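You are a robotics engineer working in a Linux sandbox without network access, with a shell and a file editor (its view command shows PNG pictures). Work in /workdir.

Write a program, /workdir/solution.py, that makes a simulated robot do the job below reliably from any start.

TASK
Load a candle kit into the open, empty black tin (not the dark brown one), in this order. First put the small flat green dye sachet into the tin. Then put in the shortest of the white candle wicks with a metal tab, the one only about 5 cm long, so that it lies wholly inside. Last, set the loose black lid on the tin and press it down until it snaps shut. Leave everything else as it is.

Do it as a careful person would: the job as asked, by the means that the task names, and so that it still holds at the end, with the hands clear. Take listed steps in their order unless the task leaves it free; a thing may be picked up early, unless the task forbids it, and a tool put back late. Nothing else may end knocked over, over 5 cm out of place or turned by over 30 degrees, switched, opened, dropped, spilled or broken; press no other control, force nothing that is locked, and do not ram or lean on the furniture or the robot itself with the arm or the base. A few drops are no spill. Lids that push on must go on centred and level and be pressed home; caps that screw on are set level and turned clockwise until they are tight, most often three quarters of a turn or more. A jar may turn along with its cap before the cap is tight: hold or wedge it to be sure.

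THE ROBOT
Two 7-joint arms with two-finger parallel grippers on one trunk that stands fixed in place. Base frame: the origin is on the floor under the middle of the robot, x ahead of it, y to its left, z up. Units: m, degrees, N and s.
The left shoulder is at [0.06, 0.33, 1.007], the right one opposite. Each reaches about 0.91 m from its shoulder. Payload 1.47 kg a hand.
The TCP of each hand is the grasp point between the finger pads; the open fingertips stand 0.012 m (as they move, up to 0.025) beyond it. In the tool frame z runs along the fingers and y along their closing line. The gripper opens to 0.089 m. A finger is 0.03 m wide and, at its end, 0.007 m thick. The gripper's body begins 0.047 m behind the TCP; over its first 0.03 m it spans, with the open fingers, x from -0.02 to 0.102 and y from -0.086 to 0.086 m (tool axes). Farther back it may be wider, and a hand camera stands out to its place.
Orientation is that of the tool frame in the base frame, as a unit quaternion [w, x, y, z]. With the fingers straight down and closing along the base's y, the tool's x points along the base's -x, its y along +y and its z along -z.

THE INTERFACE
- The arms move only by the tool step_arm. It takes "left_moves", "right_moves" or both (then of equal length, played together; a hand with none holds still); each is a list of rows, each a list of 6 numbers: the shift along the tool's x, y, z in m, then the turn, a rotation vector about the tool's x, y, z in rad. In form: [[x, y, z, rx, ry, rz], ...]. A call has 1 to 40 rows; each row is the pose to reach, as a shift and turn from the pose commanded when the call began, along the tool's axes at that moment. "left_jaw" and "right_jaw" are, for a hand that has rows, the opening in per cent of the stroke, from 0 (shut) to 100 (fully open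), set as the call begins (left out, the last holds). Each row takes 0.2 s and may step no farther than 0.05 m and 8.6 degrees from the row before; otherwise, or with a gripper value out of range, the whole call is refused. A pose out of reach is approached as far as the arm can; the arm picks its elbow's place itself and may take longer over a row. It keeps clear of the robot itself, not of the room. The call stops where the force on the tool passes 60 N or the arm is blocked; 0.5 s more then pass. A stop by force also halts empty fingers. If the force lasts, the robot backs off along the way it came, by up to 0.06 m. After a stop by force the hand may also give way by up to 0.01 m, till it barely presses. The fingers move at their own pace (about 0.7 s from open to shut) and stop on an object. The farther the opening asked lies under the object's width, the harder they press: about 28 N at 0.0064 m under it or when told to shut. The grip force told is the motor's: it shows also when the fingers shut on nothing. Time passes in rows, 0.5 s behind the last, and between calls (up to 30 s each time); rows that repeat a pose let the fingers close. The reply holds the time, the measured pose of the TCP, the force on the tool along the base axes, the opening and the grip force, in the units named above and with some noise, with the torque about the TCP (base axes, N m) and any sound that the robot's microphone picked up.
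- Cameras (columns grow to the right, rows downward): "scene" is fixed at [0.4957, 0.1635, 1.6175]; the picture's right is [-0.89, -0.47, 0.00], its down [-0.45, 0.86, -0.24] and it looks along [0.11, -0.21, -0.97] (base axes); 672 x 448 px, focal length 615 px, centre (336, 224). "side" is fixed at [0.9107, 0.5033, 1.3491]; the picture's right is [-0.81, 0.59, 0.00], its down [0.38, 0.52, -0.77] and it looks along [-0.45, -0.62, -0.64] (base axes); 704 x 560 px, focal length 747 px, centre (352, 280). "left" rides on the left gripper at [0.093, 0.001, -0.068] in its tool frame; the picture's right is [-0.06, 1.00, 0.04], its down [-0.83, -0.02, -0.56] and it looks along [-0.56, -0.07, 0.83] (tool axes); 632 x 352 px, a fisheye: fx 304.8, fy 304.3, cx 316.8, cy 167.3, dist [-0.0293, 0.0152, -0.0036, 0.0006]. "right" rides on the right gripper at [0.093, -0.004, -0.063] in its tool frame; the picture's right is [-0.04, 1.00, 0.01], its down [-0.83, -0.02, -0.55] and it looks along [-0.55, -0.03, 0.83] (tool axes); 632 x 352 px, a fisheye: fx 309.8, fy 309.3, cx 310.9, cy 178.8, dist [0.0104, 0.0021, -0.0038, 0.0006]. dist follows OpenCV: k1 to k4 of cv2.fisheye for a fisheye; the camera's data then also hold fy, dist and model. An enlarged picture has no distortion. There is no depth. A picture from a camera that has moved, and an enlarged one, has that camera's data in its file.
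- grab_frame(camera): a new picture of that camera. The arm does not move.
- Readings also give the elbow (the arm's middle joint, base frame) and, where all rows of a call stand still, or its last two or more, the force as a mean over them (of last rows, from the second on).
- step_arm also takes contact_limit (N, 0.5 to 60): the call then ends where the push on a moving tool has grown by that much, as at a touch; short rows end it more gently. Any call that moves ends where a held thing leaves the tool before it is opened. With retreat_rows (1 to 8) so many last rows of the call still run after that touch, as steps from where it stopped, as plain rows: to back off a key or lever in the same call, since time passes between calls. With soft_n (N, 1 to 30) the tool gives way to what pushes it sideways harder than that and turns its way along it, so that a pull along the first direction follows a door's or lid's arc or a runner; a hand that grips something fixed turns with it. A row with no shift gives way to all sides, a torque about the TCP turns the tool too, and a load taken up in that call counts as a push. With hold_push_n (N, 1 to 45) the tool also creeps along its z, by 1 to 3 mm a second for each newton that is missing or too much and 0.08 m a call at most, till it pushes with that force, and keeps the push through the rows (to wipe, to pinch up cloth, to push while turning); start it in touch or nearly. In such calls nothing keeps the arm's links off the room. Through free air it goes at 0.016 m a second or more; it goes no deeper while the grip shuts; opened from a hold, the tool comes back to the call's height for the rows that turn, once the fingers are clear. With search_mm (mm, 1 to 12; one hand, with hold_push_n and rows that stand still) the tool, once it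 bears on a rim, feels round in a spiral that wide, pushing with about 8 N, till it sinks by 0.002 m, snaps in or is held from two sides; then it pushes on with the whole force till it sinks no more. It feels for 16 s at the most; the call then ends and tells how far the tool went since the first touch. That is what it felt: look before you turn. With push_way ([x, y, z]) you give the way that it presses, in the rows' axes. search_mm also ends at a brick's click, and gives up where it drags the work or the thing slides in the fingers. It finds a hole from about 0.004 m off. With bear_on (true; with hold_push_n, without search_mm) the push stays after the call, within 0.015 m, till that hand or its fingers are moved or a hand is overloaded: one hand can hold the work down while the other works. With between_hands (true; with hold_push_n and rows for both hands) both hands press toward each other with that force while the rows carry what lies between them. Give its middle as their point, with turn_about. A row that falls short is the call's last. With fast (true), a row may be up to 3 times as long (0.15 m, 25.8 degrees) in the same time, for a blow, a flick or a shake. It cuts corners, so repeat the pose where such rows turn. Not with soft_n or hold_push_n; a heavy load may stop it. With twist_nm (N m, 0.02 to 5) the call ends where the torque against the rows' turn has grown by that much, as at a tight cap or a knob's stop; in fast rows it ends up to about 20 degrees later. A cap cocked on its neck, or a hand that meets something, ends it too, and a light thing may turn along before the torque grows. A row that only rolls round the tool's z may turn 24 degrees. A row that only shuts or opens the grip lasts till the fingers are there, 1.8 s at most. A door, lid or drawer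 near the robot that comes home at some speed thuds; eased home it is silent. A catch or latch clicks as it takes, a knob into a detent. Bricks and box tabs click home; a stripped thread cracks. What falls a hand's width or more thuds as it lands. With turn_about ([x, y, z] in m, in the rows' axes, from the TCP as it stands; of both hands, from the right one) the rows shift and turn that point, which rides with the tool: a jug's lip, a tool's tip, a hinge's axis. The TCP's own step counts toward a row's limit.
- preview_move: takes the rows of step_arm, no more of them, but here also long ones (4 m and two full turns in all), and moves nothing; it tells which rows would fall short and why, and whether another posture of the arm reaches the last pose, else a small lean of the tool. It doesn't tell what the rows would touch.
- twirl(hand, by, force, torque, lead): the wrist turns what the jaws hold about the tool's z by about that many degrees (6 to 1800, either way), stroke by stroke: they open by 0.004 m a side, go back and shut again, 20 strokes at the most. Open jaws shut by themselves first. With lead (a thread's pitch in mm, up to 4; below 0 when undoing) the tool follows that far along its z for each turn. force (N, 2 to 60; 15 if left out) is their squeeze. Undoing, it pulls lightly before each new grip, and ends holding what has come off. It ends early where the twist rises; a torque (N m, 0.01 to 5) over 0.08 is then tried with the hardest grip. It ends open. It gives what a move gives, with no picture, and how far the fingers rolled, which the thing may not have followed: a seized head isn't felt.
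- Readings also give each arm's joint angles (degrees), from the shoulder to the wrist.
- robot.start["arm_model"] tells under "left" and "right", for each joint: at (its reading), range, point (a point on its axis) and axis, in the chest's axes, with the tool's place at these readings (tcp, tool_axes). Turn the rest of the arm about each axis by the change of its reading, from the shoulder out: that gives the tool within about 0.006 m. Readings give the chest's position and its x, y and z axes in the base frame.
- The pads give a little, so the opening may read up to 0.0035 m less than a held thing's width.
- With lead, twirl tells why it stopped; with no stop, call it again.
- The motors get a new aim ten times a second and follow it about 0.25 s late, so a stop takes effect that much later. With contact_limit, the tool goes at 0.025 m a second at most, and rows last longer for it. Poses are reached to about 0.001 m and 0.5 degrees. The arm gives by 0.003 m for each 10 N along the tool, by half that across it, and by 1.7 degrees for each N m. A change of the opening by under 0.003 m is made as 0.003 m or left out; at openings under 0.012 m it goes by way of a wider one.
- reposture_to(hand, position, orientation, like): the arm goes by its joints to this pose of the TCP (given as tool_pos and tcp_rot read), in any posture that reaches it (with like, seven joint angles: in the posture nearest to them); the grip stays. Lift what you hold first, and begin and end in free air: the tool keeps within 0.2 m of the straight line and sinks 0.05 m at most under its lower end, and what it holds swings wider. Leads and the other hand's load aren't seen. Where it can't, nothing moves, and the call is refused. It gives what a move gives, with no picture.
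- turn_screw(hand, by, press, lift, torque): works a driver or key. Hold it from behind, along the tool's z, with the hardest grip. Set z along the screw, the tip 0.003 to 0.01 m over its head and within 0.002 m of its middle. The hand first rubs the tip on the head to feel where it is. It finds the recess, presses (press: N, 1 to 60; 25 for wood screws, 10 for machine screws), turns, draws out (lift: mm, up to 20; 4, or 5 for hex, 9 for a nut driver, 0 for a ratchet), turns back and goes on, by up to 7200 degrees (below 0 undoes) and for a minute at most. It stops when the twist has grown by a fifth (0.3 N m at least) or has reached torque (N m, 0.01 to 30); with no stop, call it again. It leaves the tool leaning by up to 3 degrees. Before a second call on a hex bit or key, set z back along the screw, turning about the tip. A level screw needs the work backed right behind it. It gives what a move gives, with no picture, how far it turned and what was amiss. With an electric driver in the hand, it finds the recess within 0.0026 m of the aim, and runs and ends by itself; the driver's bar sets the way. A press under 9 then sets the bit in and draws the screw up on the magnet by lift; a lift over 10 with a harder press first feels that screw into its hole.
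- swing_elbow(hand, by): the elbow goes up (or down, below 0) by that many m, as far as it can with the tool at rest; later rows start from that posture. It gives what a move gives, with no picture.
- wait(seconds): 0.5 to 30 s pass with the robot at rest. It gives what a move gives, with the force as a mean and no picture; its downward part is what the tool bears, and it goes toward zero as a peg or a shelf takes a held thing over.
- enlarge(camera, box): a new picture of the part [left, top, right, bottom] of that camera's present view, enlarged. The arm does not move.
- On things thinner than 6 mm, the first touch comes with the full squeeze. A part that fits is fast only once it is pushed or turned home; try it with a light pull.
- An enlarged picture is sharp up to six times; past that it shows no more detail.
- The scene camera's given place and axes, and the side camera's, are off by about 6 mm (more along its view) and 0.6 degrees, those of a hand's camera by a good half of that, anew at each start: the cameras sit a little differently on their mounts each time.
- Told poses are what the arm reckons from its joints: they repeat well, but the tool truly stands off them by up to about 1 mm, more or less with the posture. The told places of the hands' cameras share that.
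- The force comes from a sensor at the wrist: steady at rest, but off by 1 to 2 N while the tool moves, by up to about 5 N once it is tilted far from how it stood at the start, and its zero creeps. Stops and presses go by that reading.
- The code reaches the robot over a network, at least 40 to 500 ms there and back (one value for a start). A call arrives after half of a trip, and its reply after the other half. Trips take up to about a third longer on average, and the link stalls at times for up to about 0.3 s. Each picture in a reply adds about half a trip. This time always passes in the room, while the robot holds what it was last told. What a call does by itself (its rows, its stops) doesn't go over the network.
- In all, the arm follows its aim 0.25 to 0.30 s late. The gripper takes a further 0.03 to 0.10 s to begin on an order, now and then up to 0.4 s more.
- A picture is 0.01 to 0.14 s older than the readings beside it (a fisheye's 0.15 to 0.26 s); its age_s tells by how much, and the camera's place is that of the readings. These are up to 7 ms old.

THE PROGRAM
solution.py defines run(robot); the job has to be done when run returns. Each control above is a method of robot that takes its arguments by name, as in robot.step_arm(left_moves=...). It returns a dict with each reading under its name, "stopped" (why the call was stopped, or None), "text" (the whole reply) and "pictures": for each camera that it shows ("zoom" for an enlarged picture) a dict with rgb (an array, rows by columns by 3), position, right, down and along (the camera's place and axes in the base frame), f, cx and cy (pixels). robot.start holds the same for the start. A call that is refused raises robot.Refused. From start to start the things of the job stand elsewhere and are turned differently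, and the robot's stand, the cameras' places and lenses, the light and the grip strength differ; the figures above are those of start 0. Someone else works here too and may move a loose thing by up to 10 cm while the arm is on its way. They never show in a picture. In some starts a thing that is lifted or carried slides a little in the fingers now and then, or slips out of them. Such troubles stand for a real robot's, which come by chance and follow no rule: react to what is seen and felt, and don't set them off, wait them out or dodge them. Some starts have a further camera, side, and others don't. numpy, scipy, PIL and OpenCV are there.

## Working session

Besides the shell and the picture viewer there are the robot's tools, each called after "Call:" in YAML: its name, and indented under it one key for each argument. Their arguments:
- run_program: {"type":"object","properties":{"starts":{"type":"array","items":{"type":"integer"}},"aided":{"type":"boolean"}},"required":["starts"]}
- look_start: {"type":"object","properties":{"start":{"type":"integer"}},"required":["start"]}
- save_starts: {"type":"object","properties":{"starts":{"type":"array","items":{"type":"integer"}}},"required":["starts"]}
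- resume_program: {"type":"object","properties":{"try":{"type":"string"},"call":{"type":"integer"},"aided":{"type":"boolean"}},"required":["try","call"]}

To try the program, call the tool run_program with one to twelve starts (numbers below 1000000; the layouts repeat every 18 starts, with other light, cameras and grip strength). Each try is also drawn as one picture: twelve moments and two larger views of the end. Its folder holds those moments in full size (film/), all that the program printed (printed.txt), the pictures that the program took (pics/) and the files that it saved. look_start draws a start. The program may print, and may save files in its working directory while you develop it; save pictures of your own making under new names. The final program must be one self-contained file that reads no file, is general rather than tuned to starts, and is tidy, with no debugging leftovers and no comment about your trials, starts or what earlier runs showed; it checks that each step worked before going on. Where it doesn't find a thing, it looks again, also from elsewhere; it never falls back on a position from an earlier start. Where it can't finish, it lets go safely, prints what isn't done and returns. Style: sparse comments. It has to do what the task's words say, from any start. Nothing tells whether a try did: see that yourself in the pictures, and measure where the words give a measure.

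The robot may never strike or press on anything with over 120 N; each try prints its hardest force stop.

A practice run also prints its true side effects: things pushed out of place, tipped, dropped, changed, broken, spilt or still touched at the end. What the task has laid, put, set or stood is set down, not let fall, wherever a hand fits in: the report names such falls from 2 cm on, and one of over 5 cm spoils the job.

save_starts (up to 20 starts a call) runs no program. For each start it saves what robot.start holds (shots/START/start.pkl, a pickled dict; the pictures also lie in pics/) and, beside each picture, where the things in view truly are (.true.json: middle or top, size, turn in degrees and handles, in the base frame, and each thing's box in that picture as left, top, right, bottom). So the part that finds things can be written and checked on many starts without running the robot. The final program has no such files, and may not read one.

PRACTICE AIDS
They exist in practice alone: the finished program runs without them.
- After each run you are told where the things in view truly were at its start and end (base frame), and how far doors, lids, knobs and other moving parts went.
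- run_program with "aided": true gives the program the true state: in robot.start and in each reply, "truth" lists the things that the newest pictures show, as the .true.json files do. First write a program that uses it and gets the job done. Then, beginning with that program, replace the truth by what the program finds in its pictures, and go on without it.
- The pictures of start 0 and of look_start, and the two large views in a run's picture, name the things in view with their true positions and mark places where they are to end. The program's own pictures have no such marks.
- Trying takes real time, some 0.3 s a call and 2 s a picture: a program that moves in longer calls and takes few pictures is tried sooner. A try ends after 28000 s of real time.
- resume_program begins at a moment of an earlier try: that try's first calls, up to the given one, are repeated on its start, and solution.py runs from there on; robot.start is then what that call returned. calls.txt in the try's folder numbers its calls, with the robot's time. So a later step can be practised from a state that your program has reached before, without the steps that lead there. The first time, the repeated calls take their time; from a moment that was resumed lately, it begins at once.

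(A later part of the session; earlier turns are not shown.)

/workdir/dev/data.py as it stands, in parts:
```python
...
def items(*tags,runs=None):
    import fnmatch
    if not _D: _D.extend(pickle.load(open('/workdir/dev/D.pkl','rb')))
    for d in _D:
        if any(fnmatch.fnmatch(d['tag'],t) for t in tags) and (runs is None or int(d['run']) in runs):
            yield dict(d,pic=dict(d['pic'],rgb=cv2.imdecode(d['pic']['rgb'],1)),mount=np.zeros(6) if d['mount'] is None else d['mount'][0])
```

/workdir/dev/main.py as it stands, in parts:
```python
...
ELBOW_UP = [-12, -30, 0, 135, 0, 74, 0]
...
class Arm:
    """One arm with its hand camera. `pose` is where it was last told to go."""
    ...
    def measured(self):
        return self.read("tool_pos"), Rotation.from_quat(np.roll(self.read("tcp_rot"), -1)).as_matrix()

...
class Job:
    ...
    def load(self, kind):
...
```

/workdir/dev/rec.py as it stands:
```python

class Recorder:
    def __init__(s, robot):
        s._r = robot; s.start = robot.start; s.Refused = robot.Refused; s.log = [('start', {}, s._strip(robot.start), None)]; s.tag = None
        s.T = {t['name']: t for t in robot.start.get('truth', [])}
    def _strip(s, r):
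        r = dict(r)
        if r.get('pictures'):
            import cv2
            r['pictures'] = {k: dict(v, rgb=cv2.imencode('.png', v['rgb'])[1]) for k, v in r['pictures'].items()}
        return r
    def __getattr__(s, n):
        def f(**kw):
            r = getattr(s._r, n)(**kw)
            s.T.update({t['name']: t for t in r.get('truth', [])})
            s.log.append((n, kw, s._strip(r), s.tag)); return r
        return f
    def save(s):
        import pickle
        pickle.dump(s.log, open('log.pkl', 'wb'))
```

```bash
cd /workdir; sed -n 800,1200p dev/main.py
```

```text
    def effort(self, arm, thing):
        change = 0.8 * (arm is not self.arm)
        if thing.kind == "tin":
            return change + 20 * max(apart(thing.pos, arm.shoulder) - 0.82, 0)
        at_tin = arm.upright(fingertip(0), self.known["tin"].pos, 14 if thing.kind == "wick" else 26)
        lean = max(at_tin.tilt - 14, 0) / 3 if thing.kind == "wick" else 0
        return change + min(grasp.cost for grasp in self.grasps(arm, thing)) + self.strain(arm, at_tin) + lean

    def hindrance(self, grasp, crumbs):
        side = grasp.opening / 2
        pad = grid([-0.018, side - 0.002], [0.019, side + 0.01], 0.003, fingertip(grasp.opening)[2])
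        footing = self.covered(grasp.pose.at(np.r_[pad, pad * [1, -1, 1]]))
        crowding = self.crowding([grasp.pose], grasp.opening, grasp.thing.kind)
        gaps = outside_hand((crumbs - grasp.pose.pos) @ grasp.pose.rot, grasp.opening) - (crumbs[:, 2] - self.table)
        return 8 * footing + crowding / 15 + 3 * self.hemmed_in(grasp) + 5 * np.clip(1 - gaps / 0.003, 0, 1.5).sum()

    def travel(self, goal, opening=None):
        """Goes up, across and down to the goal, by the lowest way that is clear."""
        arm, start = self.arm, self.arm.pose
        width = max(arm.read("gripper_width"), opening or 0)
        skip = self.held and self.held.thing.kind

        def route(extra, retreat):
            height = goal.pos[2] + extra
            lifted = start + (max(height - start.pos[2], 0) * UP - retreat * toward(start.yaw))
            return [start, lifted, goal + extra * UP, goal]

        def cost(way):
            corners = route(*way)
            poses = [pose for a, b in zip(corners, corners[1:])
                     for pose in a.steps_to(b, int(np.ceil(np.linalg.norm(a.pos - b.pos) / 0.015)))]
            too_far = min(map(arm.slack, corners[1:])) < 0
            return max(self.crowding(poses, width, skip), 15) + 300 * sum(way) + 1000 * too_far

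        corners = route(*min(itertools.product((0, 0.02, 0.045, 0.08), (0, 0.025, 0.06)), key=cost))
        stops = [b for a, b in zip(corners, corners[1:]) if np.linalg.norm(a.pos - b.pos) > 0.008][:-1] + [goal]
        return all(arm.move(pose, opening, 0.015 if self.held else 0.04, 4 * (pose is goal)) for pose in stops)

    # ---- handling

    def withdraw(self):
        arm = self.arm
        arm.move(arm.pose + 0.006 * UP, step=0.003)
        arm.move(arm.pose.back(max(self.table + 0.09 - arm.pose.at(fingertip(0))[2], 0.02)), step=0.015)

    def gripping(self):
        width = self.arm.read("gripper_width")
        if self.held.thing.kind == "wick":
            return 0.001 < width < 0.009
        return self.held.thing.kind == "sachet" or width > self.held.closing + 0.002

    def pick(self, thing, attempt):
        arm, crumbs = self.arm, find_crumbs(self.view, thing)
        grasp = min(self.grasps(arm, thing),
                    key=lambda way: way.cost + self.hindrance(way, crumbs) + self.chance.uniform(0, 0.6 * attempt))
        if arm.slack(grasp.pose) < 0 or self.hemmed_in(grasp):
            self.drag_clear(thing)
            return False
        if not self.reach_for(grasp):
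            self.withdraw()
            self.drag_clear(self.locate(thing.kind))
            return False
        self.held, close = grasp, self.clasp if thing.kind == "lid" else self.pinch
        if close(grasp, attempt) and self.gripping():
            arm.move(grasp.pose + 0.008 * UP, step=0.003)
            return True
        self.let_go(grasp.opening)
        self.withdraw()
        return False

    def reach_for(self, grasp):
        """Lowers the open fingers round the thing and onto the table, whose height is corrected by that touch."""
        arm = self.arm
        self.travel(grasp.pose.back(0.1), grasp.opening)
        if not arm.ease(grasp.pose + 0.009 * UP, 0.005, 4):
            return False
        arm.ease(grasp.pose - 0.014 * UP, 0.001, 2)
        error = arm.where(fingertip(grasp.opening, -0.0155))[2] - self.table
        if not -0.011 < error < 0.007:
            return False
        self.set_table(self.table + error)
        grasp.pose += error * UP
        return True

    def drag_clear(self, thing):
        """Slides a thing that is hemmed in to open ground, under one corner of the shut fingers."""
        arm, shift = self.arm, min(ring(0, 0.035, 16), key=lambda shift: self.cramped(thing, thing.pos + shift))
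        pose = min((Pose.putting(fingertip(0, -0.0155), thing.top, arm.facing(thing.pos) + turn, tilt)
                    for turn in range(-90, 91, 30) for tilt in (15, 30, 45)),
                   key=lambda pose: self.crowding([pose], 0, thing.kind) / 5 + self.strain(arm, pose))
        if self.travel(pose + 0.07 * UP, 0) and not arm.ease(pose - 0.016 * UP, 0.002, 2):
            arm.move(arm.pose - 0.002 * UP)
            arm.ease(arm.pose + shift, 0.003, 8)
        self.withdraw()

    def pinch(self, grasp, attempt):
        """Shuts the fingers along the table, and tells whether they stayed down. The sachet arches up between them."""
        arm, height = self.arm, self.arm.pose.pos[2]
        press = min(0.002 + 0.0005 * attempt, 0.0035) if grasp.thing.kind == "sachet" else -0.0005
        arm.move(grasp.pose + (height - press - grasp.pose.pos[2]) * UP, settle=1)
        arm.set_jaws(grasp.closing)
        if arm.read("grip_force") < 4:
            arm.set_jaws(grasp.closing - 0.004)
        return arm.read("tool_pos")[2] < height + 0.0028 + 0.0005 * attempt

    def clasp(self, grasp, attempt):
        arm = self.arm
        arm.move(grasp.pose + 0.001 * UP, step=0.003, settle=3)
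        lid = fit_round(arm.view_of(grasp.thing.pos, 0.055), grasp.thing, 0.002, 0, 0.001)
        if lid.score < 0.4 - 0.05 * attempt or apart(lid.pos, grasp.thing.pos) > 0.005:
            return False
        grasp.thing, grasp.point = lid, arm.in_tool(lid.pos)
        arm.set_jaws(grasp.closing)
        return True

    def let_go(self, opening):
        self.arm.set_jaws(opening)
        self.held = None

    def put_back(self):
        if self.held and self.gripping():
            pose = self.held.pose
            self.travel(pose + 0.055 * UP)
            self.arm.ease(pose + 0.001 * UP)
            self.let_go(self.held.opening)
            self.withdraw()
        self.held = None

    def carry_over_tin(self, pose):
        """Brings the load over the tin, and sees that both are still there."""
        arm, tin = self.arm, self.known["tin"]
        if not (self.travel(pose) and self.gripping()):
            return False
        view = arm.view_of(tin.top, 0.06)
        seen = fit_round(view, tin, 0.005, 0.001, 0.0003)
        if seen.score < 0.3 or apart(seen.pos, tin.pos) > 0.005:
            return False
        if self.held.thing.kind == "sachet":
            between = arm.where(grid([-0.024, -0.003], [0, 0.003], 0.0005, fingertip(0)[2]))
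            _, green, blue = view.sample(between).transpose(2, 0, 1)
            return np.mean(green - blue > 4 + 0.3 * green) > 0.3
        return True

    def place_sachet(self):
        arm, tin, grasp = self.arm, self.known["tin"], self.held
        pose = arm.upright(fingertip(grasp.thing.size, -0.012), tin.top, round(grasp.pose.tilt))
        if not self.carry_over_tin(pose + 0.025 * UP):
            return False
        arm.ease(pose - 0.001 * UP, 0.003)
        self.let_go(grasp.opening - 0.007)
        arm.move(pose + 0.015 * UP, step=0.005)
        return True

    def place_wick(self):
        """The wick nearly spans the tin, so it goes in aslant: the low end first, then the high one."""
        arm, tin = self.arm, self.known["tin"]
        pose = arm.upright(fingertip(0.005), tin.top, round(14 + 0.7 * self.held.pose.tilt))
        along, depth = toward(pose.yaw), tin.top[2] - self.table - 0.007
        if not self.carry_over_tin(pose + 0.02 * UP):
            return False
        for shift in (0, -0.004, 0.004, -0.008, 0.008):
            way = [pose + ((shift + ahead) * along + height * UP) for ahead, height in
                   ((0.005, 0.017), (0.005, 0.002), (-0.002, -0.001), (-0.002, -0.013), (0.001, -depth))]
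            all(arm.ease(step) for step in way)
            if not self.gripping() or arm.pose.pos[2] < pose.pos[2] - 0.012:
                arm.move(arm.pose + 0.002 * UP)
                self.let_go(0.013)
                arm.move(arm.pose + 0.035 * UP, step=0.005)
                return True
            arm.move(arm.pose + (way[0].pos - arm.pose.pos) * UP, step=0.005)
        return False

    def tuck_in(self, tin, line):
        """Pushes a wick that leans on the wall down flat."""
        arm, off = self.arm, (line.mean(0) - tin.pos) * LEVEL
        pose = arm.upright(fingertip(0), tin.pos + off * min(1, 0.006 / np.linalg.norm(off)))
        self.travel(pose + 0.07 * UP, 0)
        arm.ease(pose + 0.012 * UP, force=4)
        arm.move(pose + 0.07 * UP, step=0.008)

    def is_inside(self, kind, placed):
        for look in range(3):
            tin = self.locate("tin")
            dye, line = contents(self.view, tin)
            if kind == "sachet":
                return dye > 0.015 ** 2
            shown = extent(line) / self.known["wick"].size
            if shown < 0.4 or shown > 0.82 or look == 2:
                return shown > (0.4 if placed else 0.75)
            self.tuck_in(tin, line)

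    def load(self, kind):
        for attempt in range(ATTEMPTS):
            thing = self.locate(kind)
            if self.seen_by["tin"] is not self.arm:
                self.locate("tin")
                thing = self.locate(kind)
            if self.pick(thing, attempt):
                placed = self.place_sachet() if kind == "sachet" else self.place_wick()
                self.put_back()
                if self.is_inside(kind, placed):
                    return
        raise Stuck(f"the {kind} would not go into the tin")

    def line_up_lid(self):
        """Holds the lid beside the tin, over bare table, and measures both. Gives the pose that puts it on the rim."""
        arm, tin, grasp = self.arm, self.known["tin"], self.held
        spacing = tin.size + 0.012

        def cost(pose):
            strain = self.strain(arm, pose) + self.strain(arm, pose + spacing * toward(pose.yaw))
            under = ring(pose.at(grasp.point), grasp.thing.radius + 0.01)
            return strain + 4 * self.covered(under) + self.crowding([pose], grasp.opening, "lid") / 15

        beside = min((Pose.putting(grasp.point, tin.top + 0.008 * UP - spacing * toward(yaw), yaw, grasp.pose.tilt)
                      for yaw in arm.facing(tin.pos) + np.arange(-90, 91, 15)), key=cost)
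        if not (self.travel(beside) and self.gripping()):
            return None
        tin = fit_round(arm.view_of(tin.top, 0.052), tin, 0.005, 0, 0.001)
        lid = replace(grasp.thing, pos=arm.where(grasp.point))
        lid, droop = fit_round(arm.view_of(lid.pos, 0.055), lid, 0.003, 0.001, 0, 0.1), 0
        if tin.score < 0.4:
            return None
        self.remember(tin)
        if lid.score > 0.4:
            grasp.point = arm.in_tool(lid.pos)
            droop = np.clip(np.degrees(lid.slope) * toward(lid.yaw) @ toward(beside.yaw), -8, 8)
        return Pose.putting(grasp.point, tin.top, beside.yaw, beside.tilt + droop)

    def seat_lid(self, level, slant):
        """Hooks the lid's lowered edge over the rim and slides it on till the tin follows, centred; then levels it."""
        arm, point, rim = self.arm, self.held.point, self.known["tin"].top

        def pose(ahead, height, slant):
            return Pose.putting(point, rim + ahead * toward(level.yaw) + height * UP, level.yaw, level.tilt + slant)

        def height():
            return arm.where(point)[2] - rim[2]

        if not (arm.move(pose(-0.007, 0.015, slant), step=0.012) and self.gripping()):
            return False
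        arm.ease(pose(-0.007, -0.005, slant), 0.001, 1.5)
        clear = height() + 0.001
        for ahead in (0.003, 0.007, 0.011):
            if height() > 0.005 or not self.gripping():
                return False
            arm.move(arm.pose + max(clear - height(), 0.0015) * UP)
            arm.ease(pose(ahead - 0.002, clear, arm.pose.tilt - level.tilt), 0.001, 4)
            arm.ease(pose(ahead, clear, slant - 5), 0.001, 4)
            if arm.ease(pose(ahead + 0.003, -0.006, 0), 0.001, 4):
                arm.ease(pose(ahead + 0.0025, -0.016, 0), 0.001, 6)
            if height() < -0.005:
                return height() > -0.013
        return False

    def place_lid(self):
        arm, grasp, home = self.arm, self.held, self.known["tin"].pos
        for slant in (12, 16):
            level = self.line_up_lid()
            if level is None:
                return
            if self.seat_lid(level, slant) or self.snapped():
                arm.move(arm.pose + 0.001 * UP)
                arm.ease(arm.pose + (home - arm.where(grasp.point)) * LEVEL)
                self.known["tin"].pos[:2] = arm.where(grasp.point)[:2]
                self.let_go(grasp.opening)
            arm.move(arm.pose + 0.02 * UP, step=0.005)
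            if not self.held:
                return

    def check_lid(self):
        """Tells whether the lid lies centred on the tin. If it rests there askew, it is taken off."""
        for _ in range(3):
            tin, lid = self.known["tin"], self.known["lid"]
            view = self.look_down(tin.top)
            disc = self.measure(view, replace(lid, pos=tin.top - 0.006 * UP))
            single = disc and disc.size < 1.09 * tin.size
            if single:
                tin.pos[:2] = disc.pos[:2]
            askew = None if single and disc.score > 0.9 else fit_askew(view, tin, lid)
            if askew:
                self.take_off(askew, tin)
            elif not single:
                self.locate("tin")
            elif contents(view, replace(disc, size=0.9 * disc.size))[0] < 0.012 ** 2:
                self.remember(disc)
                return True
            else:
                break
        return False

    def take_off(self, lid, tin):
        """Takes a slanting lid by the ends of its level diameter and lays it on open ground."""
        point, away = fingertip(lid.size) - [0, 0, 0.003], unit((lid.pos - tin.pos) * LEVEL)

        def cost(arm, pose):
            skew = abs(pose.rot[:, 1] @ away)
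            return self.strain(arm, pose) + self.strain(arm, pose.back(0.08)) + 15 * skew + 2 * (arm is not self.arm)

        arm, pose = min(((arm, Pose.putting(point, lid.pos + 0.005 * away, arm.facing(lid.pos) + turn, tilt))
                         for arm in self.arms for tilt in (0, 15, 30) for turn in range(-90, 91, 3)),
                        key=lambda way: cost(*way))
        self.use(arm)
        if self.travel(pose.back(0.08), STROKE) and arm.ease(pose, 0.004):
            place = self.known["lid"].pos = min(ring(tin.pos, 0.105), key=lambda place: self.cramped(lid, place))
            self.held = Grasp(lid, pose + (place - lid.pos), point, lid.size + 0.014, lid.size - 0.009, 0)
            arm.set_jaws(self.held.closing)
        arm.move(arm.pose + 0.045 * UP, step=0.005)
        self.put_back()

    def press(self, place):
        """Pushes down ever harder, till the lid snaps, while keeping the fingers from creeping sideways."""
        self.use(min(self.arms, key=lambda arm: max(apart(place, arm.shoulder), 0.68) - 0.02 * (arm is self.arm)))
        arm = self.arm
        pose = arm.upright(fingertip(0), place)
        if pose.tilt:
            pose = arm.upright(fingertip(0, -0.0155), place, pose.tilt)
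        self.travel(pose.back(0.06), 0)
        arm.ease(pose + 0.012 * UP, 0.005, 5)
        if not arm.ease(pose - 0.012 * UP, 0.001):
            touch = arm.pose
            for _ in range(10):
                creep = (arm.read("tool_pos") - touch.pos - 0.00015 * arm.read("force")) * LEVEL
                if not arm.move(arm.pose - 0.0025 * UP - creep, step=0.001, settle=2) or self.snapped():
                    arm.move(touch + 0.003 * UP, step=0.0015)
                    break
            else:
                arm.shove(unit(arm.pose.pos - arm.read("tool_pos")))
        self.withdraw()

    def snapped(self):
        return any("snap" in arm.sounds for arm in self.arms)

    def cover(self):
        for attempt in range(ATTEMPTS):
            if self.pick(self.locate("lid"), attempt):
                self.place_lid()
                self.put_back()
                if self.snapped() or self.check_lid():
                    return
        raise Stuck("the lid would not sit on the tin")

    def shut(self):
        for offset in (np.zeros(3), *ring(0, 0.018, 4)):
            if not self.snapped():
                self.press(self.known["lid"].top + offset)
                if not (self.snapped() or self.check_lid()):
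                    self.cover()
        if not self.snapped():
            raise Stuck("the lid did not snap")

    def clear_hands(self):
        self.put_back()
        self.arm.park()


def run(robot):
    job = Job(robot)
    steps = [("look over the table", job.take_stock),
             ("find the tin", lambda: job.locate("tin")),
             ("put the dye sachet into the tin", lambda: job.load("sachet")),
             ("put the short wick into the tin", lambda: job.load("wick")),
             ("set the lid on the tin", job.cover),
             ("press the lid shut", job.shut),
             ("clear the hands", job.clear_hands)]
    for done, (_, step) in enumerate(steps):
        try:
            step()
        except (Stuck, robot.Refused, ValueError) as trouble:
            print(f"Stopped: {trouble}. Not done: {'; '.join(name for name, _ in steps[done:-1] or steps[-1:])}.")
            with contextlib.suppress(robot.Refused):
                job.clear_hands()
            return
    print("The sachet and the wick are in the tin, and its lid has snapped shut.")
```

```bash
cd /workdir; cat dev/mk.sh; ls runs | tail -5; ls runs/057* | head -30; cat dev/x13.py | head -40
```

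```text
cd /workdir; cat dev/main.py dev/rec.py dev/tracer.py $1 > solution.py; python -c "import solution"
057_start136
057_start137
057_start138
057_start139
057_start140
runs/057_start128:
calls.txt
film
film.png
pics
printed.txt
solution.py

runs/057_start129:
calls.txt
film
film.png
pics
printed.txt
solution.py

runs/057_start130:
calls.txt
film
film.png
pics
printed.txt
solution.py

runs/057_start132:
calls.txt
film
film.png
pics
printed.txt
def _seat(self, level, slant, B):
    arm, point, rim = self.arm, self.held.point, self.known["tin"].top
    def pose(ahead, height, slant, twist=0):
        return Pose.putting(point, rim + ahead * toward(level.yaw) + height * UP, level.yaw + twist, level.tilt + slant)
    def height():
        return arm.where(point)[2] - rim[2]
    if not (arm.move(pose(-0.007, 0.015, slant), step=0.012, settle=2) and self.gripping()):
        return 0
    T = _R[0].T
    off = (12.86 - (T['black tin lid']['yaw'] - T['black tin']['yaw']) + 12.86) % 25.714 - 12.86
    level = replace(level, yaw=level.yaw + off)
    arm.move(pose(-0.007, 0.015, slant), step=0.012, settle=2)
    self.rel = round((T['black tin lid']['yaw'] - T['black tin']['yaw']) % 25.714)
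    arm.ease(pose(-0.007, -0.005, slant), 0.001, 1.5)
    clear = height() + 0.001
    for n, (ahead, twist) in enumerate(((0.003, 0), (0.007, 9 * B), (0.011, -9 * B))):
        arm.move(arm.pose + max(clear - height(), 0.0015) * UP)
        arm.ease(pose(ahead - 0.002, clear, arm.pose.tilt - level.tilt, twist), 0.001, 4)
        arm.ease(pose(ahead, clear, slant - 5, twist), 0.001, 4)
        arm.ease(pose(ahead + 0.003, clear - 0.0055, 0, twist), 0.001, 4)
        if height() < clear - 0.0045:
            return n + 1
    return 0
def _run(robot):
    import pickle
    for run, call in _CANDS:
        r = pickle.load(open(f'/workdir/runs/{run}/log.pkl', 'rb'))[call][2]
        if any(np.allclose(r['pictures']['zoom']['position'], p['position'], atol=0.0015) for p in robot.start['pictures'].values()):
            break
    else:
        return print('no match')
    job = _job(run, call)
    job.pick(job.locate('lid'), 0)
    arm, grasp, home = job.arm, job.held, job.known['tin'].pos.copy()
    res = {0: [], 1: []}
    for i in range(16):
        level = job.line_up_lid()
        if level is None: break
        n = _seat(job, level, 12, i % 2)
        res[i % 2].append((n, job.rel, round(1000 * (_R[0].T['black tin lid']['centre'][2] - _R[0].T['black tin']['centre'][2]))))
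```

Call:
save_starts:
  starts: [132]

```text
shots/132: start.pkl, pics/000_scene.true.json, pics/000_right.true.json, pics/000_left.true.json, pics/000_side.true.json
```

```bash
cd /workdir; cat runs/057_start132/calls.txt; cat runs/057_start132/printed.txt; python - <<'E'
import pickle,glob,numpy as np
s=pickle.load(open('shots/132/start.pkl','rb'))
for k,v in s.items():
    if k!='pictures': print(k,v)
print(len(glob.glob('shots/*/start.pkl')))
for f in sorted(glob.glob('shots/*/start.pkl'),key=lambda f:int(f.split('/')[1])):
    s=pickle.load(open(f,'rb'))
    print(f.split('/')[1], np.round(s['left_tool_pos'],2), np.round(s['left_joint angles']).astype(int), np.round(s['right_tool_pos'],2), np.round(s['right_joint angles']).astype(int))
E
```

```text
1 3.9 s reposture_to
Stopped: it found no way there; nothing moved. Not done: look over the table; find the tin; put the dye sachet into the tin; put the short wick into the tin; set the lid on the tin; press the lid shut.
stopped None
text clock: 0.0
left_tool_pos: [0.5307, 0.2243, 0.9249]
left_tcp_rot: [0.0, 0.0, 1.0, 0.0]
left_force: [0.0, 0.0, 0.0]
left_torque: [0.0, 0.0, 0.0]
left_gripper_width: 0.0888
left_grip_force: 0.0
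left_joint angles: [-4.9, 5.1, 17.9, 118.3, -1.9, 56.8, -166.0]
left_elbow: [0.1371, 0.32, 1.2939]
right_tool_pos: [0.5133, -0.2804, 0.9629]
right_tcp_rot: [0.001, 0.001, 1.0, 0.0]
right_force: [0.0, 0.0, 0.0]
right_torque: [0.0, 0.0, 0.0]
right_gripper_width: 0.0888
right_grip_force: 0.1
right_joint angles: [-79.9, 35.6, 99.9, 117.9, -36.9, 73.0, -145.3]
right_elbow: [0.14, -0.4821, 1.2498]
chest position: [-0.0001, -0.0, 1.007]
chest axes: [[1.0, -0.0002, 0.0], [0.0002, 1.0, 0.0], [0.0, 0.0, 1.0]]
clock 0.0
left_tool_pos [0.5307, 0.2243, 0.9249]
left_tcp_rot [0.0, 0.0, 1.0, 0.0]
left_force [0.0, 0.0, 0.0]
left_torque [0.0, 0.0, 0.0]
left_gripper_width 0.0888
left_grip_force 0.0
left_joint angles [-4.9, 5.1, 17.9, 118.3, -1.9, 56.8, -166.0]
left_elbow [0.1371, 0.32, 1.2939]
right_tool_pos [0.5133, -0.2804, 0.9629]
right_tcp_rot [0.001, 0.001, 1.0, 0.0]
right_force [0.0, 0.0, 0.0]
right_torque [0.0, 0.0, 0.0]
right_gripper_width 0.0888
right_grip_force 0.1
right_joint angles [-79.9, 35.6, 99.9, 117.9, -36.9, 73.0, -145.3]
right_elbow [0.14, -0.4821, 1.2498]
chest position [-0.0001, -0.0, 1.007]
chest axes [[1.0, -0.0002, 0.0], [0.0002, 1.0, 0.0], [0.0, 0.0, 1.0]]
arm_model {'left': {'at': [-4.86, 5.14, 17.92, 118.32, -1.92, 56.8, -165.99], 'range': [[-175.0, 175.0], [-116.0, 118.0], [-175.0, 175.0], [-3.0, 181.0], [-175.0, 175.0], [-95.0, 178.0], [-175.0, 175.0]], 'point': [[0.06, 0.33, 0.0], [0.06, 0.33, 0.0], [0.0861, 0.3322, 0.2918], [0.1371, 0.3203, 0.2874], [0.4569, 0.2431, 0.1647], [0.4569, 0.2431, 0.1647], [0.5307, 0.2247, 0.0677]], 'axis': [[0.0, 0.0, -1.0], [-0.0847, 0.9964, 0.0], [-0.0892, -0.0076, -0.996], [0.2247, 0.974, -0.0275], [-0.8119, 0.2028, 0.5474], [0.2426, 0.9701, 0.0004], [-0.0003, -0.0004, 1.0]], 'slides': [False, False, False, False, False, False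, False], 'tcp': [0.5307, 0.2247, -0.0821], 'tool_axes': [[-1.0, 0.0006, -0.0003], [0.0006, 1.0, 0.0004], [0.0003, 0.0004, -1.0]]}, 'right': {'at': [-79.87, 35.63, 99.92, 117.94, -36.89, 72.96, -145.29], 'range': [[-175.0, 175.0], [-116.0, 118.0], [-175.0, 175.0], [-3.0, 181.0], [-175.0, 175.0], [-95.0, 178.0], [-175.0, 175.0]], 'point': [[0.06, -0.33, 0.0], [0.06, -0.33, 0.0], [0.09, -0.498, 0.2381], [0.1396, -0.4817, 0.2434], [0.4505, -0.3235, 0.2026], [0.4505, -0.3235, 0.2026], [0.5131, -0.2802, 0.1057]], 'axis': [[0.0, 0.0, 1.0], [0.9844, 0.1759, 0.0], [0.1025, -0.5735, 0.8128], [-0.3105, 0.7578, 0.5738], [0.7869, 0.5436, -0.2922], [-0.5685, 0.8227, -0.0003], [0.0009, 0.0002, -1.0]], 'slides': [False, False, False, False, False, False, False], 'tcp': [0.5132, -0.2802, -0.0441], 'tool_axes': [[-1.0, 0.0011, -0.0009], [0.0011, 1.0, 0.0002], [0.0009, 0.0002, -1.0]]}}
37
0 [0.45 0.26 0.99] [  51  -18  -36  128  -11   67 -160] [ 0.43 -0.16  1.  ] [  67  -17  -39  125  -11   68 -146]
1 [0.52 0.2  0.96] [   6    2    9  116    0   62 -164] [ 0.43 -0.18  1.01] [  66  -20  -38  125  -13   71 -146]
2 [0.44 0.16 1.07] [  50  -14  -22  114   -5   79 -150] [ 0.35 -0.18  1.1 ] [  61  -33  -23  122  -13   89 -139]
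3 [0.49 0.14 0.96] [  16    2    8  117    0   62 -155] [ 0.46 -0.27  0.98] [  82  -34  -62  127  -31   74 -146]
4 [0.43 0.17 1.02] [  74  -21  -43  122  -15   74 -144] [ 0.52 -0.19  0.94] [ -60   27   86  116  -30   66 -141]
5 [0.44 0.13 1.02] [  47  -10  -18  118   -3   71 -150] [ 0.43 -0.17  1.01] [  66  -19  -38  124  -12   71 -146]
6 [0.56 0.23 0.99] [ -10    7   22  105   -3   68 -166] [ 0.43 -0.17  1.01] [  66  -18  -38  124  -12   71 -146]
7 [0.38 0.26 1.07] [  45  -32  -24  127  -13   84 -154] [ 0.38 -0.08  1.06] [  44  -14   -6  116   -1   77 -141]
8 [0.42 0.19 1.04] [  96  -39  -56  121  -32   84 -130] [ 0.45 -0.12  1.05] [  41   -8  -12  112   -2   76 -150]
9 [0.38 0.1  1.12] [  50  -16  -12  108   -3   88 -141] [ 0.37 -0.28  1.12] [  80  -48  -40  117  -30  102 -136]
10 [0.44 0.15 1.01] [  48  -11  -20  121   -4   70 -151] [ 0.39 -0.25  1.05] [  63  -36  -37  128  -21   83 -145]
11 [0.34 0.2  1.11] [  40  -33  -10  122   -5   90 -149] [ 0.38 -0.09  1.1 ] [  47  -15   -8  110   -2   84 -141]
12 [0.44 0.14 1.01] [  38  -10  -11  120   -2   70 -152] [ 0.42 -0.2   1.03] [  66  -25  -38  126  -16   75 -146]
13 [ 0.46 -0.01  1.08] [  27   10   15   87   -2   83 -138] [ 0.45 -0.47  1.14] [-83 -19  50  99  15  93 147]
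14 [0.35 0.18 1.12] [  51  -31  -17  120   -8   90 -143] [ 0.42 -0.2   1.08] [  92  -37  -52  116  -28   89 -133]
15 [0.4  0.54 1.08] [-53 -16  18 114   5  82 144] [ 0.46 -0.28  1.04] [  86  -40  -60  118  -34   85 -143]
16 [0.39 0.26 1.09] [  48  -32  -26  122  -13   87 -153] [ 0.37 -0.13  1.1 ] [  57  -23  -19  116   -7   86 -140]
17 [0.44 0.16 1.04] [  50  -14  -23  118   -6   75 -150] [ 0.49 -0.22  0.94] [  98  -24  -77  125  -27   63 -145]
18 [0.46 0.23 0.98] [  48  -13  -32  126   -8   65 -160] [ 0.44 -0.16  1.02] [  66  -16  -37  121  -10   72 -146]
19 [0.43 0.16 1.05] [  40  -14  -14  117   -3   76 -153] [ 0.42 -0.18  1.01] [  66  -21  -39  126  -14   71 -146]
20 [0.43 0.17 1.03] [  51  -16  -24  121   -7   74 -150] [ 0.35 -0.18  1.1 ] [  61  -33  -23  122  -12   89 -139]
21 [0.45 0.12 1.02] [  44   -8  -15  116   -2   72 -150] [ 0.48 -0.25  0.94] [  99  -36  -76  125  -38   70 -139]
22 [0.42 0.2  1.05] [  82  -34  -48  122  -25   82 -138] [ 0.58 -0.27  0.94] [ -56   31   75  106  -32   68 -150]
23 [0.57 0.17 0.93] [  -8   16   29  106   -9   60 -156] [ 0.53 -0.18  0.93] [ -56   27   82  115  -30   65 -141]
24 [0.45 0.12 0.98] [  34   -6   -5  122   -1   64 -151] [ 0.43 -0.17  1.02] [  66  -19  -38  123  -12   72 -146]
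25 [0.45 0.24 1.01] [  37  -17  -21  125   -6   71 -161] [ 0.45 -0.09  1.01] [  27   -3    4  113    0   69 -149]
26 [0.39 0.25 1.11] [  38  -27  -18  117   -8   89 -158] [ 0.45 -0.12  1.02] [  40   -7  -11  116   -2   71 -150]
27 [0.39 0.56 1.08] [-54 -16  17 114   5  81 141] [ 0.4  -0.24  1.11] [  87  -44  -46  116  -30   97 -134]
28 [0.43 0.18 1.01] [  73  -22  -44  126  -16   72 -143] [ 0.42 -0.2   1.04] [  66  -25  -37  123  -15   78 -146]
29 [0.42 0.19 1.03] [  96  -40  -56  122  -32   84 -130] [ 0.45 -0.12  1.03] [  46   -8  -16  115   -2   72 -150]
30 [0.38 0.1  1.08] [  48  -17  -10  115   -3   82 -141] [ 0.43 -0.26  1.05] [  85  -42  -54  120  -33   88 -139]
31 [ 0.38 -0.07  1.12] [  42   10   10   81   -2   90 -128] [ 0.46 -0.48  1.07] [-72 -15  46 111  11  80 151]
32 [0.37 0.12 1.14] [  67  -20  -26  106   -9   92 -137] [ 0.37 -0.12  1.12] [  57  -20  -18  111   -6   89 -140]
33 [0.44 0.14 1.06] [  54  -11  -25  112   -5   78 -149] [ 0.44 -0.33  1.04] [  78  -47  -55  122  -37   90 -146]
34 [0.41 0.21 1.08] [  93  -41  -52  117  -31   91 -131] [ 0.36 -0.14  1.1 ] [  58  -25  -20  117   -8   86 -140]
35 [0.45 0.11 0.97] [  24   -5    5  121    0   64 -151] [ 0.42 -0.19  1.01] [  66  -23  -39  126  -15   72 -146]
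132 [0.53 0.22 0.92] [  -5    5   18  118   -2   57 -166] [ 0.51 -0.28  0.96] [ -80   36  100  118  -37   73 -145]
```

```bash
cd /workdir; cat > dev/fk.py <<'E'
import pickle,glob,numpy as np,sys
from scipy.spatial.transform import Rotation as R
from scipy.optimize import least_squares
sys.path.insert(0,'dev')
import main
def fk(m,q):
    p=np.array(m['tcp']); A=np.array(m['tool_axes']).T
    for i in range(6,-1,-1):
        r=R.from_rotvec(np.radians(q[i]-m['at'][i])*np.array(m['axis'][i])).as_matrix()
        p=m['point'][i]+r@(p-m['point'][i]); A=r@A
    return p,A
def ik(m,p,A,like):
    def f(q):
        a,B=fk(m,q)
        return np.r_[(a-p)*1000,R.from_matrix(B.T@A).as_rotvec()*200,(q-like)*0.003]
    return least_squares(f,np.array(like,float)).x
if __name__=='__main__':
  for f in sorted(glob.glob('shots/*/start.pkl'),key=lambda f:int(f.split('/')[1])):
    s=pickle.load(open(f,'rb'))
    class Rb: start=s
    out=[]
    for n in ('left','right'):
        arm=main.Arm(Rb,n); m=s['arm_model'][n]; c=np.array(s['chest position'])
        q0=np.array(m['at']); q1=ik(m,arm.rest.pos-c,arm.rest.rot,main.ELBOW_UP)
        P=np.array([fk(m,q0+(q1-q0)*t)[0] for t in np.linspace(0,1,41)])
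        L=np.linspace(P[0],P[-1],200)
        dev=np.linalg.norm(P[:,None]-L,axis=2).min(1).max()
        out.append(f"{n} dev {dev:.3f} sink {min(P[0,2],P[-1,2])-P[:,2].min():.3f} q1 {np.round(q1).astype(int)}")
    print(f.split('/')[1],*out)
E
python dev/fk.py
```

```text
0 left dev 0.010 sink 0.000 q1 [-12 -29   0 141   0  68   0] right dev 0.020 sink 0.000 q1 [-12 -29   0 139   0  70   0]
1 left dev 0.023 sink 0.000 q1 [-12 -28   0 144   0  64   0] right dev 0.018 sink 0.000 q1 [-12 -29   0 137   0  73   0]
2 left dev 0.023 sink 0.000 q1 [-12 -29   0 128   0  82   0] right dev 0.017 sink 0.000 q1 [-12 -29   0 121   0  87   0]
3 left dev 0.031 sink 0.000 q1 [-12 -27   0 145   0  63   0] right dev 0.035 sink 0.000 q1 [-12 -29   0 141   0  68   0]
4 left dev 0.020 sink 0.000 q1 [-12 -30   0 135   0  74   0] right dev 0.070 sink 0.069 q1 [-12 -26   0 147   0  60   0]
5 left dev 0.026 sink 0.000 q1 [-12 -30   0 136   0  74   0] right dev 0.020 sink 0.000 q1 [-12 -30   0 137   0  73   0]
6 left dev 0.024 sink 0.000 q1 [-12 -29   0 140   0  68   0] right dev 0.020 sink 0.000 q1 [-12 -29   0 137   0  73   0]
7 left dev 0.007 sink 0.000 q1 [-12 -29   0 128   0  82   0] right dev 0.038 sink 0.000 q1 [-12 -30   0 130   0  80   0]
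8 left dev 0.037 sink 0.000 q1 [-12 -30   0 133   0  77   0] right dev 0.030 sink 0.000 q1 [-12 -30   0 131   0  78   0]
9 left dev 0.033 sink 0.000 q1 [-12 -28   0 118   0  90   0] right dev 0.035 sink 0.000 q1 [-12 -28   0 118   0  90   0]
10 left dev 0.024 sink 0.000 q1 [-12 -29   0 137   0  72   0] right dev 0.014 sink 0.000 q1 [-12 -30   0 131   0  79   0]
11 left dev 0.017 sink 0.000 q1 [-12 -28   0 119   0  89   0] right dev 0.035 sink 0.000 q1 [-12 -29   0 122   0  87   0]
12 left dev 0.025 sink 0.000 q1 [-12 -29   0 137   0  73   0] right dev 0.016 sink 0.000 q1 [-12 -30   0 135   0  75   0]
13 left dev 0.060 sink 0.000 q1 [-12 -29   0 126   0  83   0] right dev 0.013 sink 0.000 q1 [-12 -27   0 113   0  94   0]
14 left dev 0.018 sink 0.000 q1 [-12 -28   0 119   0  89   0] right dev 0.031 sink 0.000 q1 [-12 -29   0 126   0  83   0]
15 left dev 0.008 sink 0.000 q1 [-12 -29   0 125   0  84   0] right dev 0.043 sink 0.000 q1 [-12 -30   0 133   0  77   0]
16 left dev 0.008 sink 0.000 q1 [-12 -29   0 123   0  86   0] right dev 0.026 sink 0.000 q1 [-12 -29   0 121   0  87   0]
17 left dev 0.022 sink 0.000 q1 [-12 -30   0 132   0  78   0] right dev 0.035 sink 0.000 q1 [-12 -26   0 147   0  60   0]
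18 left dev 0.012 sink 0.000 q1 [-12 -29   0 141   0  67   0] right dev 0.022 sink 0.000 q1 [-12 -30   0 135   0  74   0]
19 left dev 0.022 sink 0.000 q1 [-12 -30   0 131   0  79   0] right dev 0.018 sink 0.000 q1 [-12 -29   0 137   0  72   0]
20 left dev 0.020 sink 0.000 q1 [-12 -30   0 134   0  76   0] right dev 0.017 sink 0.000 q1 [-12 -29   0 121   0  87   0]
21 left dev 0.029 sink 0.000 q1 [-12 -30   0 135   0  74   0] right dev 0.056 sink 0.000 q1 [-12 -27   0 146   0  60   0]
22 left dev 0.023 sink 0.000 q1 [-12 -30   0 131   0  78   0] right dev 0.052 sink 0.052 q1 [-12 -26   0 147   0  59   0]
23 left dev 0.034 sink 0.000 q1 [-12 -25   0 148   0  57   0] right dev 0.062 sink 0.062 q1 [-12 -26   0 148   0  58   0]
24 left dev 0.029 sink 0.000 q1 [-12 -28   0 142   0  67   0] right dev 0.019 sink 0.000 q1 [-12 -30   0 136   0  74   0]
25 left dev 0.011 sink 0.000 q1 [-12 -30   0 137   0  73   0] right dev 0.037 sink 0.000 q1 [-12 -29   0 138   0  71   0]
26 left dev 0.008 sink 0.000 q1 [-12 -28   0 119   0  89   0] right dev 0.029 sink 0.000 q1 [-12 -30   0 136   0  74   0]
27 left dev 0.010 sink 0.000 q1 [-12 -29   0 126   0  83   0] right dev 0.033 sink 0.000 q1 [-12 -29   0 121   0  88   0]
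28 left dev 0.019 sink 0.000 q1 [-12 -29   0 138   0  72   0] right dev 0.016 sink 0.000 q1 [-12 -30   0 132   0  78   0]
29 left dev 0.038 sink 0.000 q1 [-12 -30   0 134   0  76   0] right dev 0.029 sink 0.000 q1 [-12 -30   0 135   0  75   0]
30 left dev 0.034 sink 0.000 q1 [-12 -29   0 125   0  84   0] right dev 0.038 sink 0.000 q1 [-12 -30   0 131   0  79   0]
31 left dev 0.078 sink 0.000 q1 [-12 -28   0 119   0  89   0] right dev 0.009 sink 0.000 q1 [-12 -30   0 128   0  82   0]
32 left dev 0.028 sink 0.000 q1 [-12 -27   0 114   0  93   0] right dev 0.028 sink 0.000 q1 [-12 -28   0 118   0  90   0]
33 left dev 0.026 sink 0.000 q1 [-12 -30   0 129   0  81   0] right dev 0.048 sink 0.000 q1 [-12 -30   0 132   0  77   0]
34 left dev 0.034 sink 0.000 q1 [-12 -29   0 127   0  83   0] right dev 0.024 sink 0.000 q1 [-12 -29   0 122   0  87   0]
35 left dev 0.032 sink 0.000 q1 [-12 -28   0 142   0  66   0] right dev 0.017 sink 0.000 q1 [-12 -29   0 137   0  73   0]
132 left dev 0.022 sink 0.000 q1 [-12 -25   0 148   0  57   0] right dev 0.106 sink 0.105 q1 [-12 -28   0 144   0  64   0]
```

Call:
save_starts:
  starts: [78,96,114,60,42]

```text
shots/78: start.pkl, pics/000_scene.true.json, pics/000_right.true.json, pics/000_left.true.json, pics/000_side.true.json
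shots/96: start.pkl, pics/000_scene.true.json, pics/000_right.true.json, pics/000_left.true.json, pics/000_side.true.json
shots/114: start.pkl, pics/000_scene.true.json, pics/000_right.true.json, pics/000_left.true.json, pics/000_side.true.json
shots/60: start.pkl, pics/000_scene.true.json, pics/000_right.true.json, pics/000_left.true.json, pics/000_side.true.json
shots/42: start.pkl, pics/000_scene.true.json, pics/000_right.true.json, pics/000_left.true.json, pics/000_side.true.json
```

```bash
cd /workdir; python dev/fk.py | tail -6; cat > /tmp/p.py <<'E'
import sys; sys.path.insert(0,'dev')
from fk import *
from main import *
for st in (4,23,42,60,78,96,114,132):
    s=pickle.load(open(f'shots/{st}/start.pkl','rb'))
    class Rb: start=s
    n='right'
    arm=main.Arm(Rb,n); m=s['arm_model'][n]; c=np.array(s['chest position'])
    q0=np.array(m['at'])
    for N in (2,3):
        q=q0; out=[]
        p0,A0=arm.measured()
        for k in range(1,N+1):
            like=q0+(np.array(ELBOW_UP)-q0)*k/N
            # same orientation at rest from first step on
            like[6]=0
            q1=ik(m,arm.rest.pos-c,arm.rest.rot,like)
            P=np.array([fk(m,q+(q1-q)*t)[0] for t in np.linspace(0,1,41)])
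            out.append((round(min(P[0,2],P[-1,2])-P[:,2].min(),3),np.round(q1).astype(int).tolist())); q=q1
        print(st,N,out)
E
python /tmp/p.py
```

```text
42 left dev 0.037 sink 0.000 q1 [-12 -26   0 148   0  58   0] right dev 0.047 sink 0.047 q1 [-12 -29   0 140   0  69   0]
60 left dev 0.020 sink 0.000 q1 [-12 -28   0 143   0  65   0] right dev 0.077 sink 0.000 q1 [-12 -29   0 139   0  70   0]
78 left dev 0.026 sink 0.000 q1 [-12 -29   0 141   0  68   0] right dev 0.079 sink 0.079 q1 [-12 -27   0 146   0  60   0]
96 left dev 0.031 sink 0.000 q1 [-12 -29   0 139   0  70   0] right dev 0.095 sink 0.094 q1 [-12 -26   0 148   0  58   0]
114 left dev 0.020 sink 0.000 q1 [-12 -29   0 138   0  72   0] right dev 0.059 sink 0.059 q1 [-12 -29   0 142   0  67   0]
132 left dev 0.022 sink 0.000 q1 [-12 -25   0 148   0  57   0] right dev 0.106 sink 0.105 q1 [-12 -28   0 144   0  64   0]
4 2 [(np.float64(0.063), [-35, -28, 21, 146, 11, 61, -10]), (np.float64(0.0), [-12, -26, 0, 147, 0, 60, 0])]
4 3 [(np.float64(0.06), [-41, -29, 26, 146, 14, 61, -12]), (np.float64(0.0), [-28, -27, 15, 147, 8, 60, -7]), (np.float64(0.0), [-12, -26, 0, 147, 0, 60, 0])]
23 2 [(np.float64(0.055), [-33, -27, 20, 147, 10, 59, -9]), (np.float64(0.0), [-12, -26, 0, 148, 0, 58, 0])]
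23 3 [(np.float64(0.053), [-39, -28, 25, 147, 13, 60, -11]), (np.float64(0.0), [-27, -27, 14, 148, 7, 59, -6]), (np.float64(0.0), [-12, -26, 0, 148, 0, 58, 0])]
42 2 [(np.float64(0.041), [-32, -30, 17, 139, 9, 70, -8]), (np.float64(0.0), [-12, -29, 0, 140, 0, 69, 0])]
42 3 [(np.float64(0.038), [-37, -31, 21, 139, 11, 71, -11]), (np.float64(0.0), [-26, -30, 12, 139, 6, 70, -6]), (np.float64(0.0), [-12, -29, 0, 140, 0, 69, 0])]
60 2 [(np.float64(0.0), [36, -39, -38, 138, -24, 75, 23]), (np.float64(0.0), [-12, -29, 0, 139, 0, 70, 0])]
60 3 [(np.float64(0.0), [47, -45, -46, 137, -31, 80, 30]), (np.float64(0.0), [21, -33, -28, 139, -16, 72, 15]), (np.float64(0.0), [-12, -29, 0, 139, 0, 70, 0])]
78 2 [(np.float64(0.07), [-37, -29, 23, 146, 12, 61, -11]), (np.float64(0.0), [-12, -27, 0, 146, 0, 60, 0])]
78 3 [(np.float64(0.067), [-43, -30, 28, 146, 15, 62, -13]), (np.float64(0.0), [-30, -28, 16, 146, 8, 61, -7]), (np.float64(0.0), [-12, -27, 0, 146, 0, 60, 0])]
96 2 [(np.float64(0.084), [-38, -28, 24, 148, 13, 59, -11]), (np.float64(0.0), [-12, -26, 0, 148, 0, 58, 0])]
96 3 [(np.float64(0.081), [-44, -29, 29, 147, 16, 60, -14]), (np.float64(0.0), [-30, -27, 17, 148, 9, 58, -8]), (np.float64(0.0), [-12, -26, 0, 148, 0, 58, 0])]
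114 2 [(np.float64(0.052), [-34, -30, 19, 142, 10, 68, -9]), (np.float64(0.0), [-12, -29, 0, 142, 0, 67, 0])]
114 3 [(np.float64(0.05), [-40, -31, 24, 142, 13, 68, -12]), (np.float64(0.0), [-28, -29, 13, 142, 7, 67, -6]), (np.float64(0.0), [-12, -29, 0, 142, 0, 67, 0])]
132 2 [(np.float64(0.093), [-40, -31, 24, 144, 13, 65, -12]), (np.float64(0.0), [-12, -28, 0, 144, 0, 64, 0])]
132 3 [(np.float64(0.09), [-46, -32, 30, 143, 17, 66, -15]), (np.float64(0.0), [-32, -29, 17, 144, 9, 65, -8]), (np.float64(0.0), [-12, -28, 0, 144, 0, 64, 0])]
```

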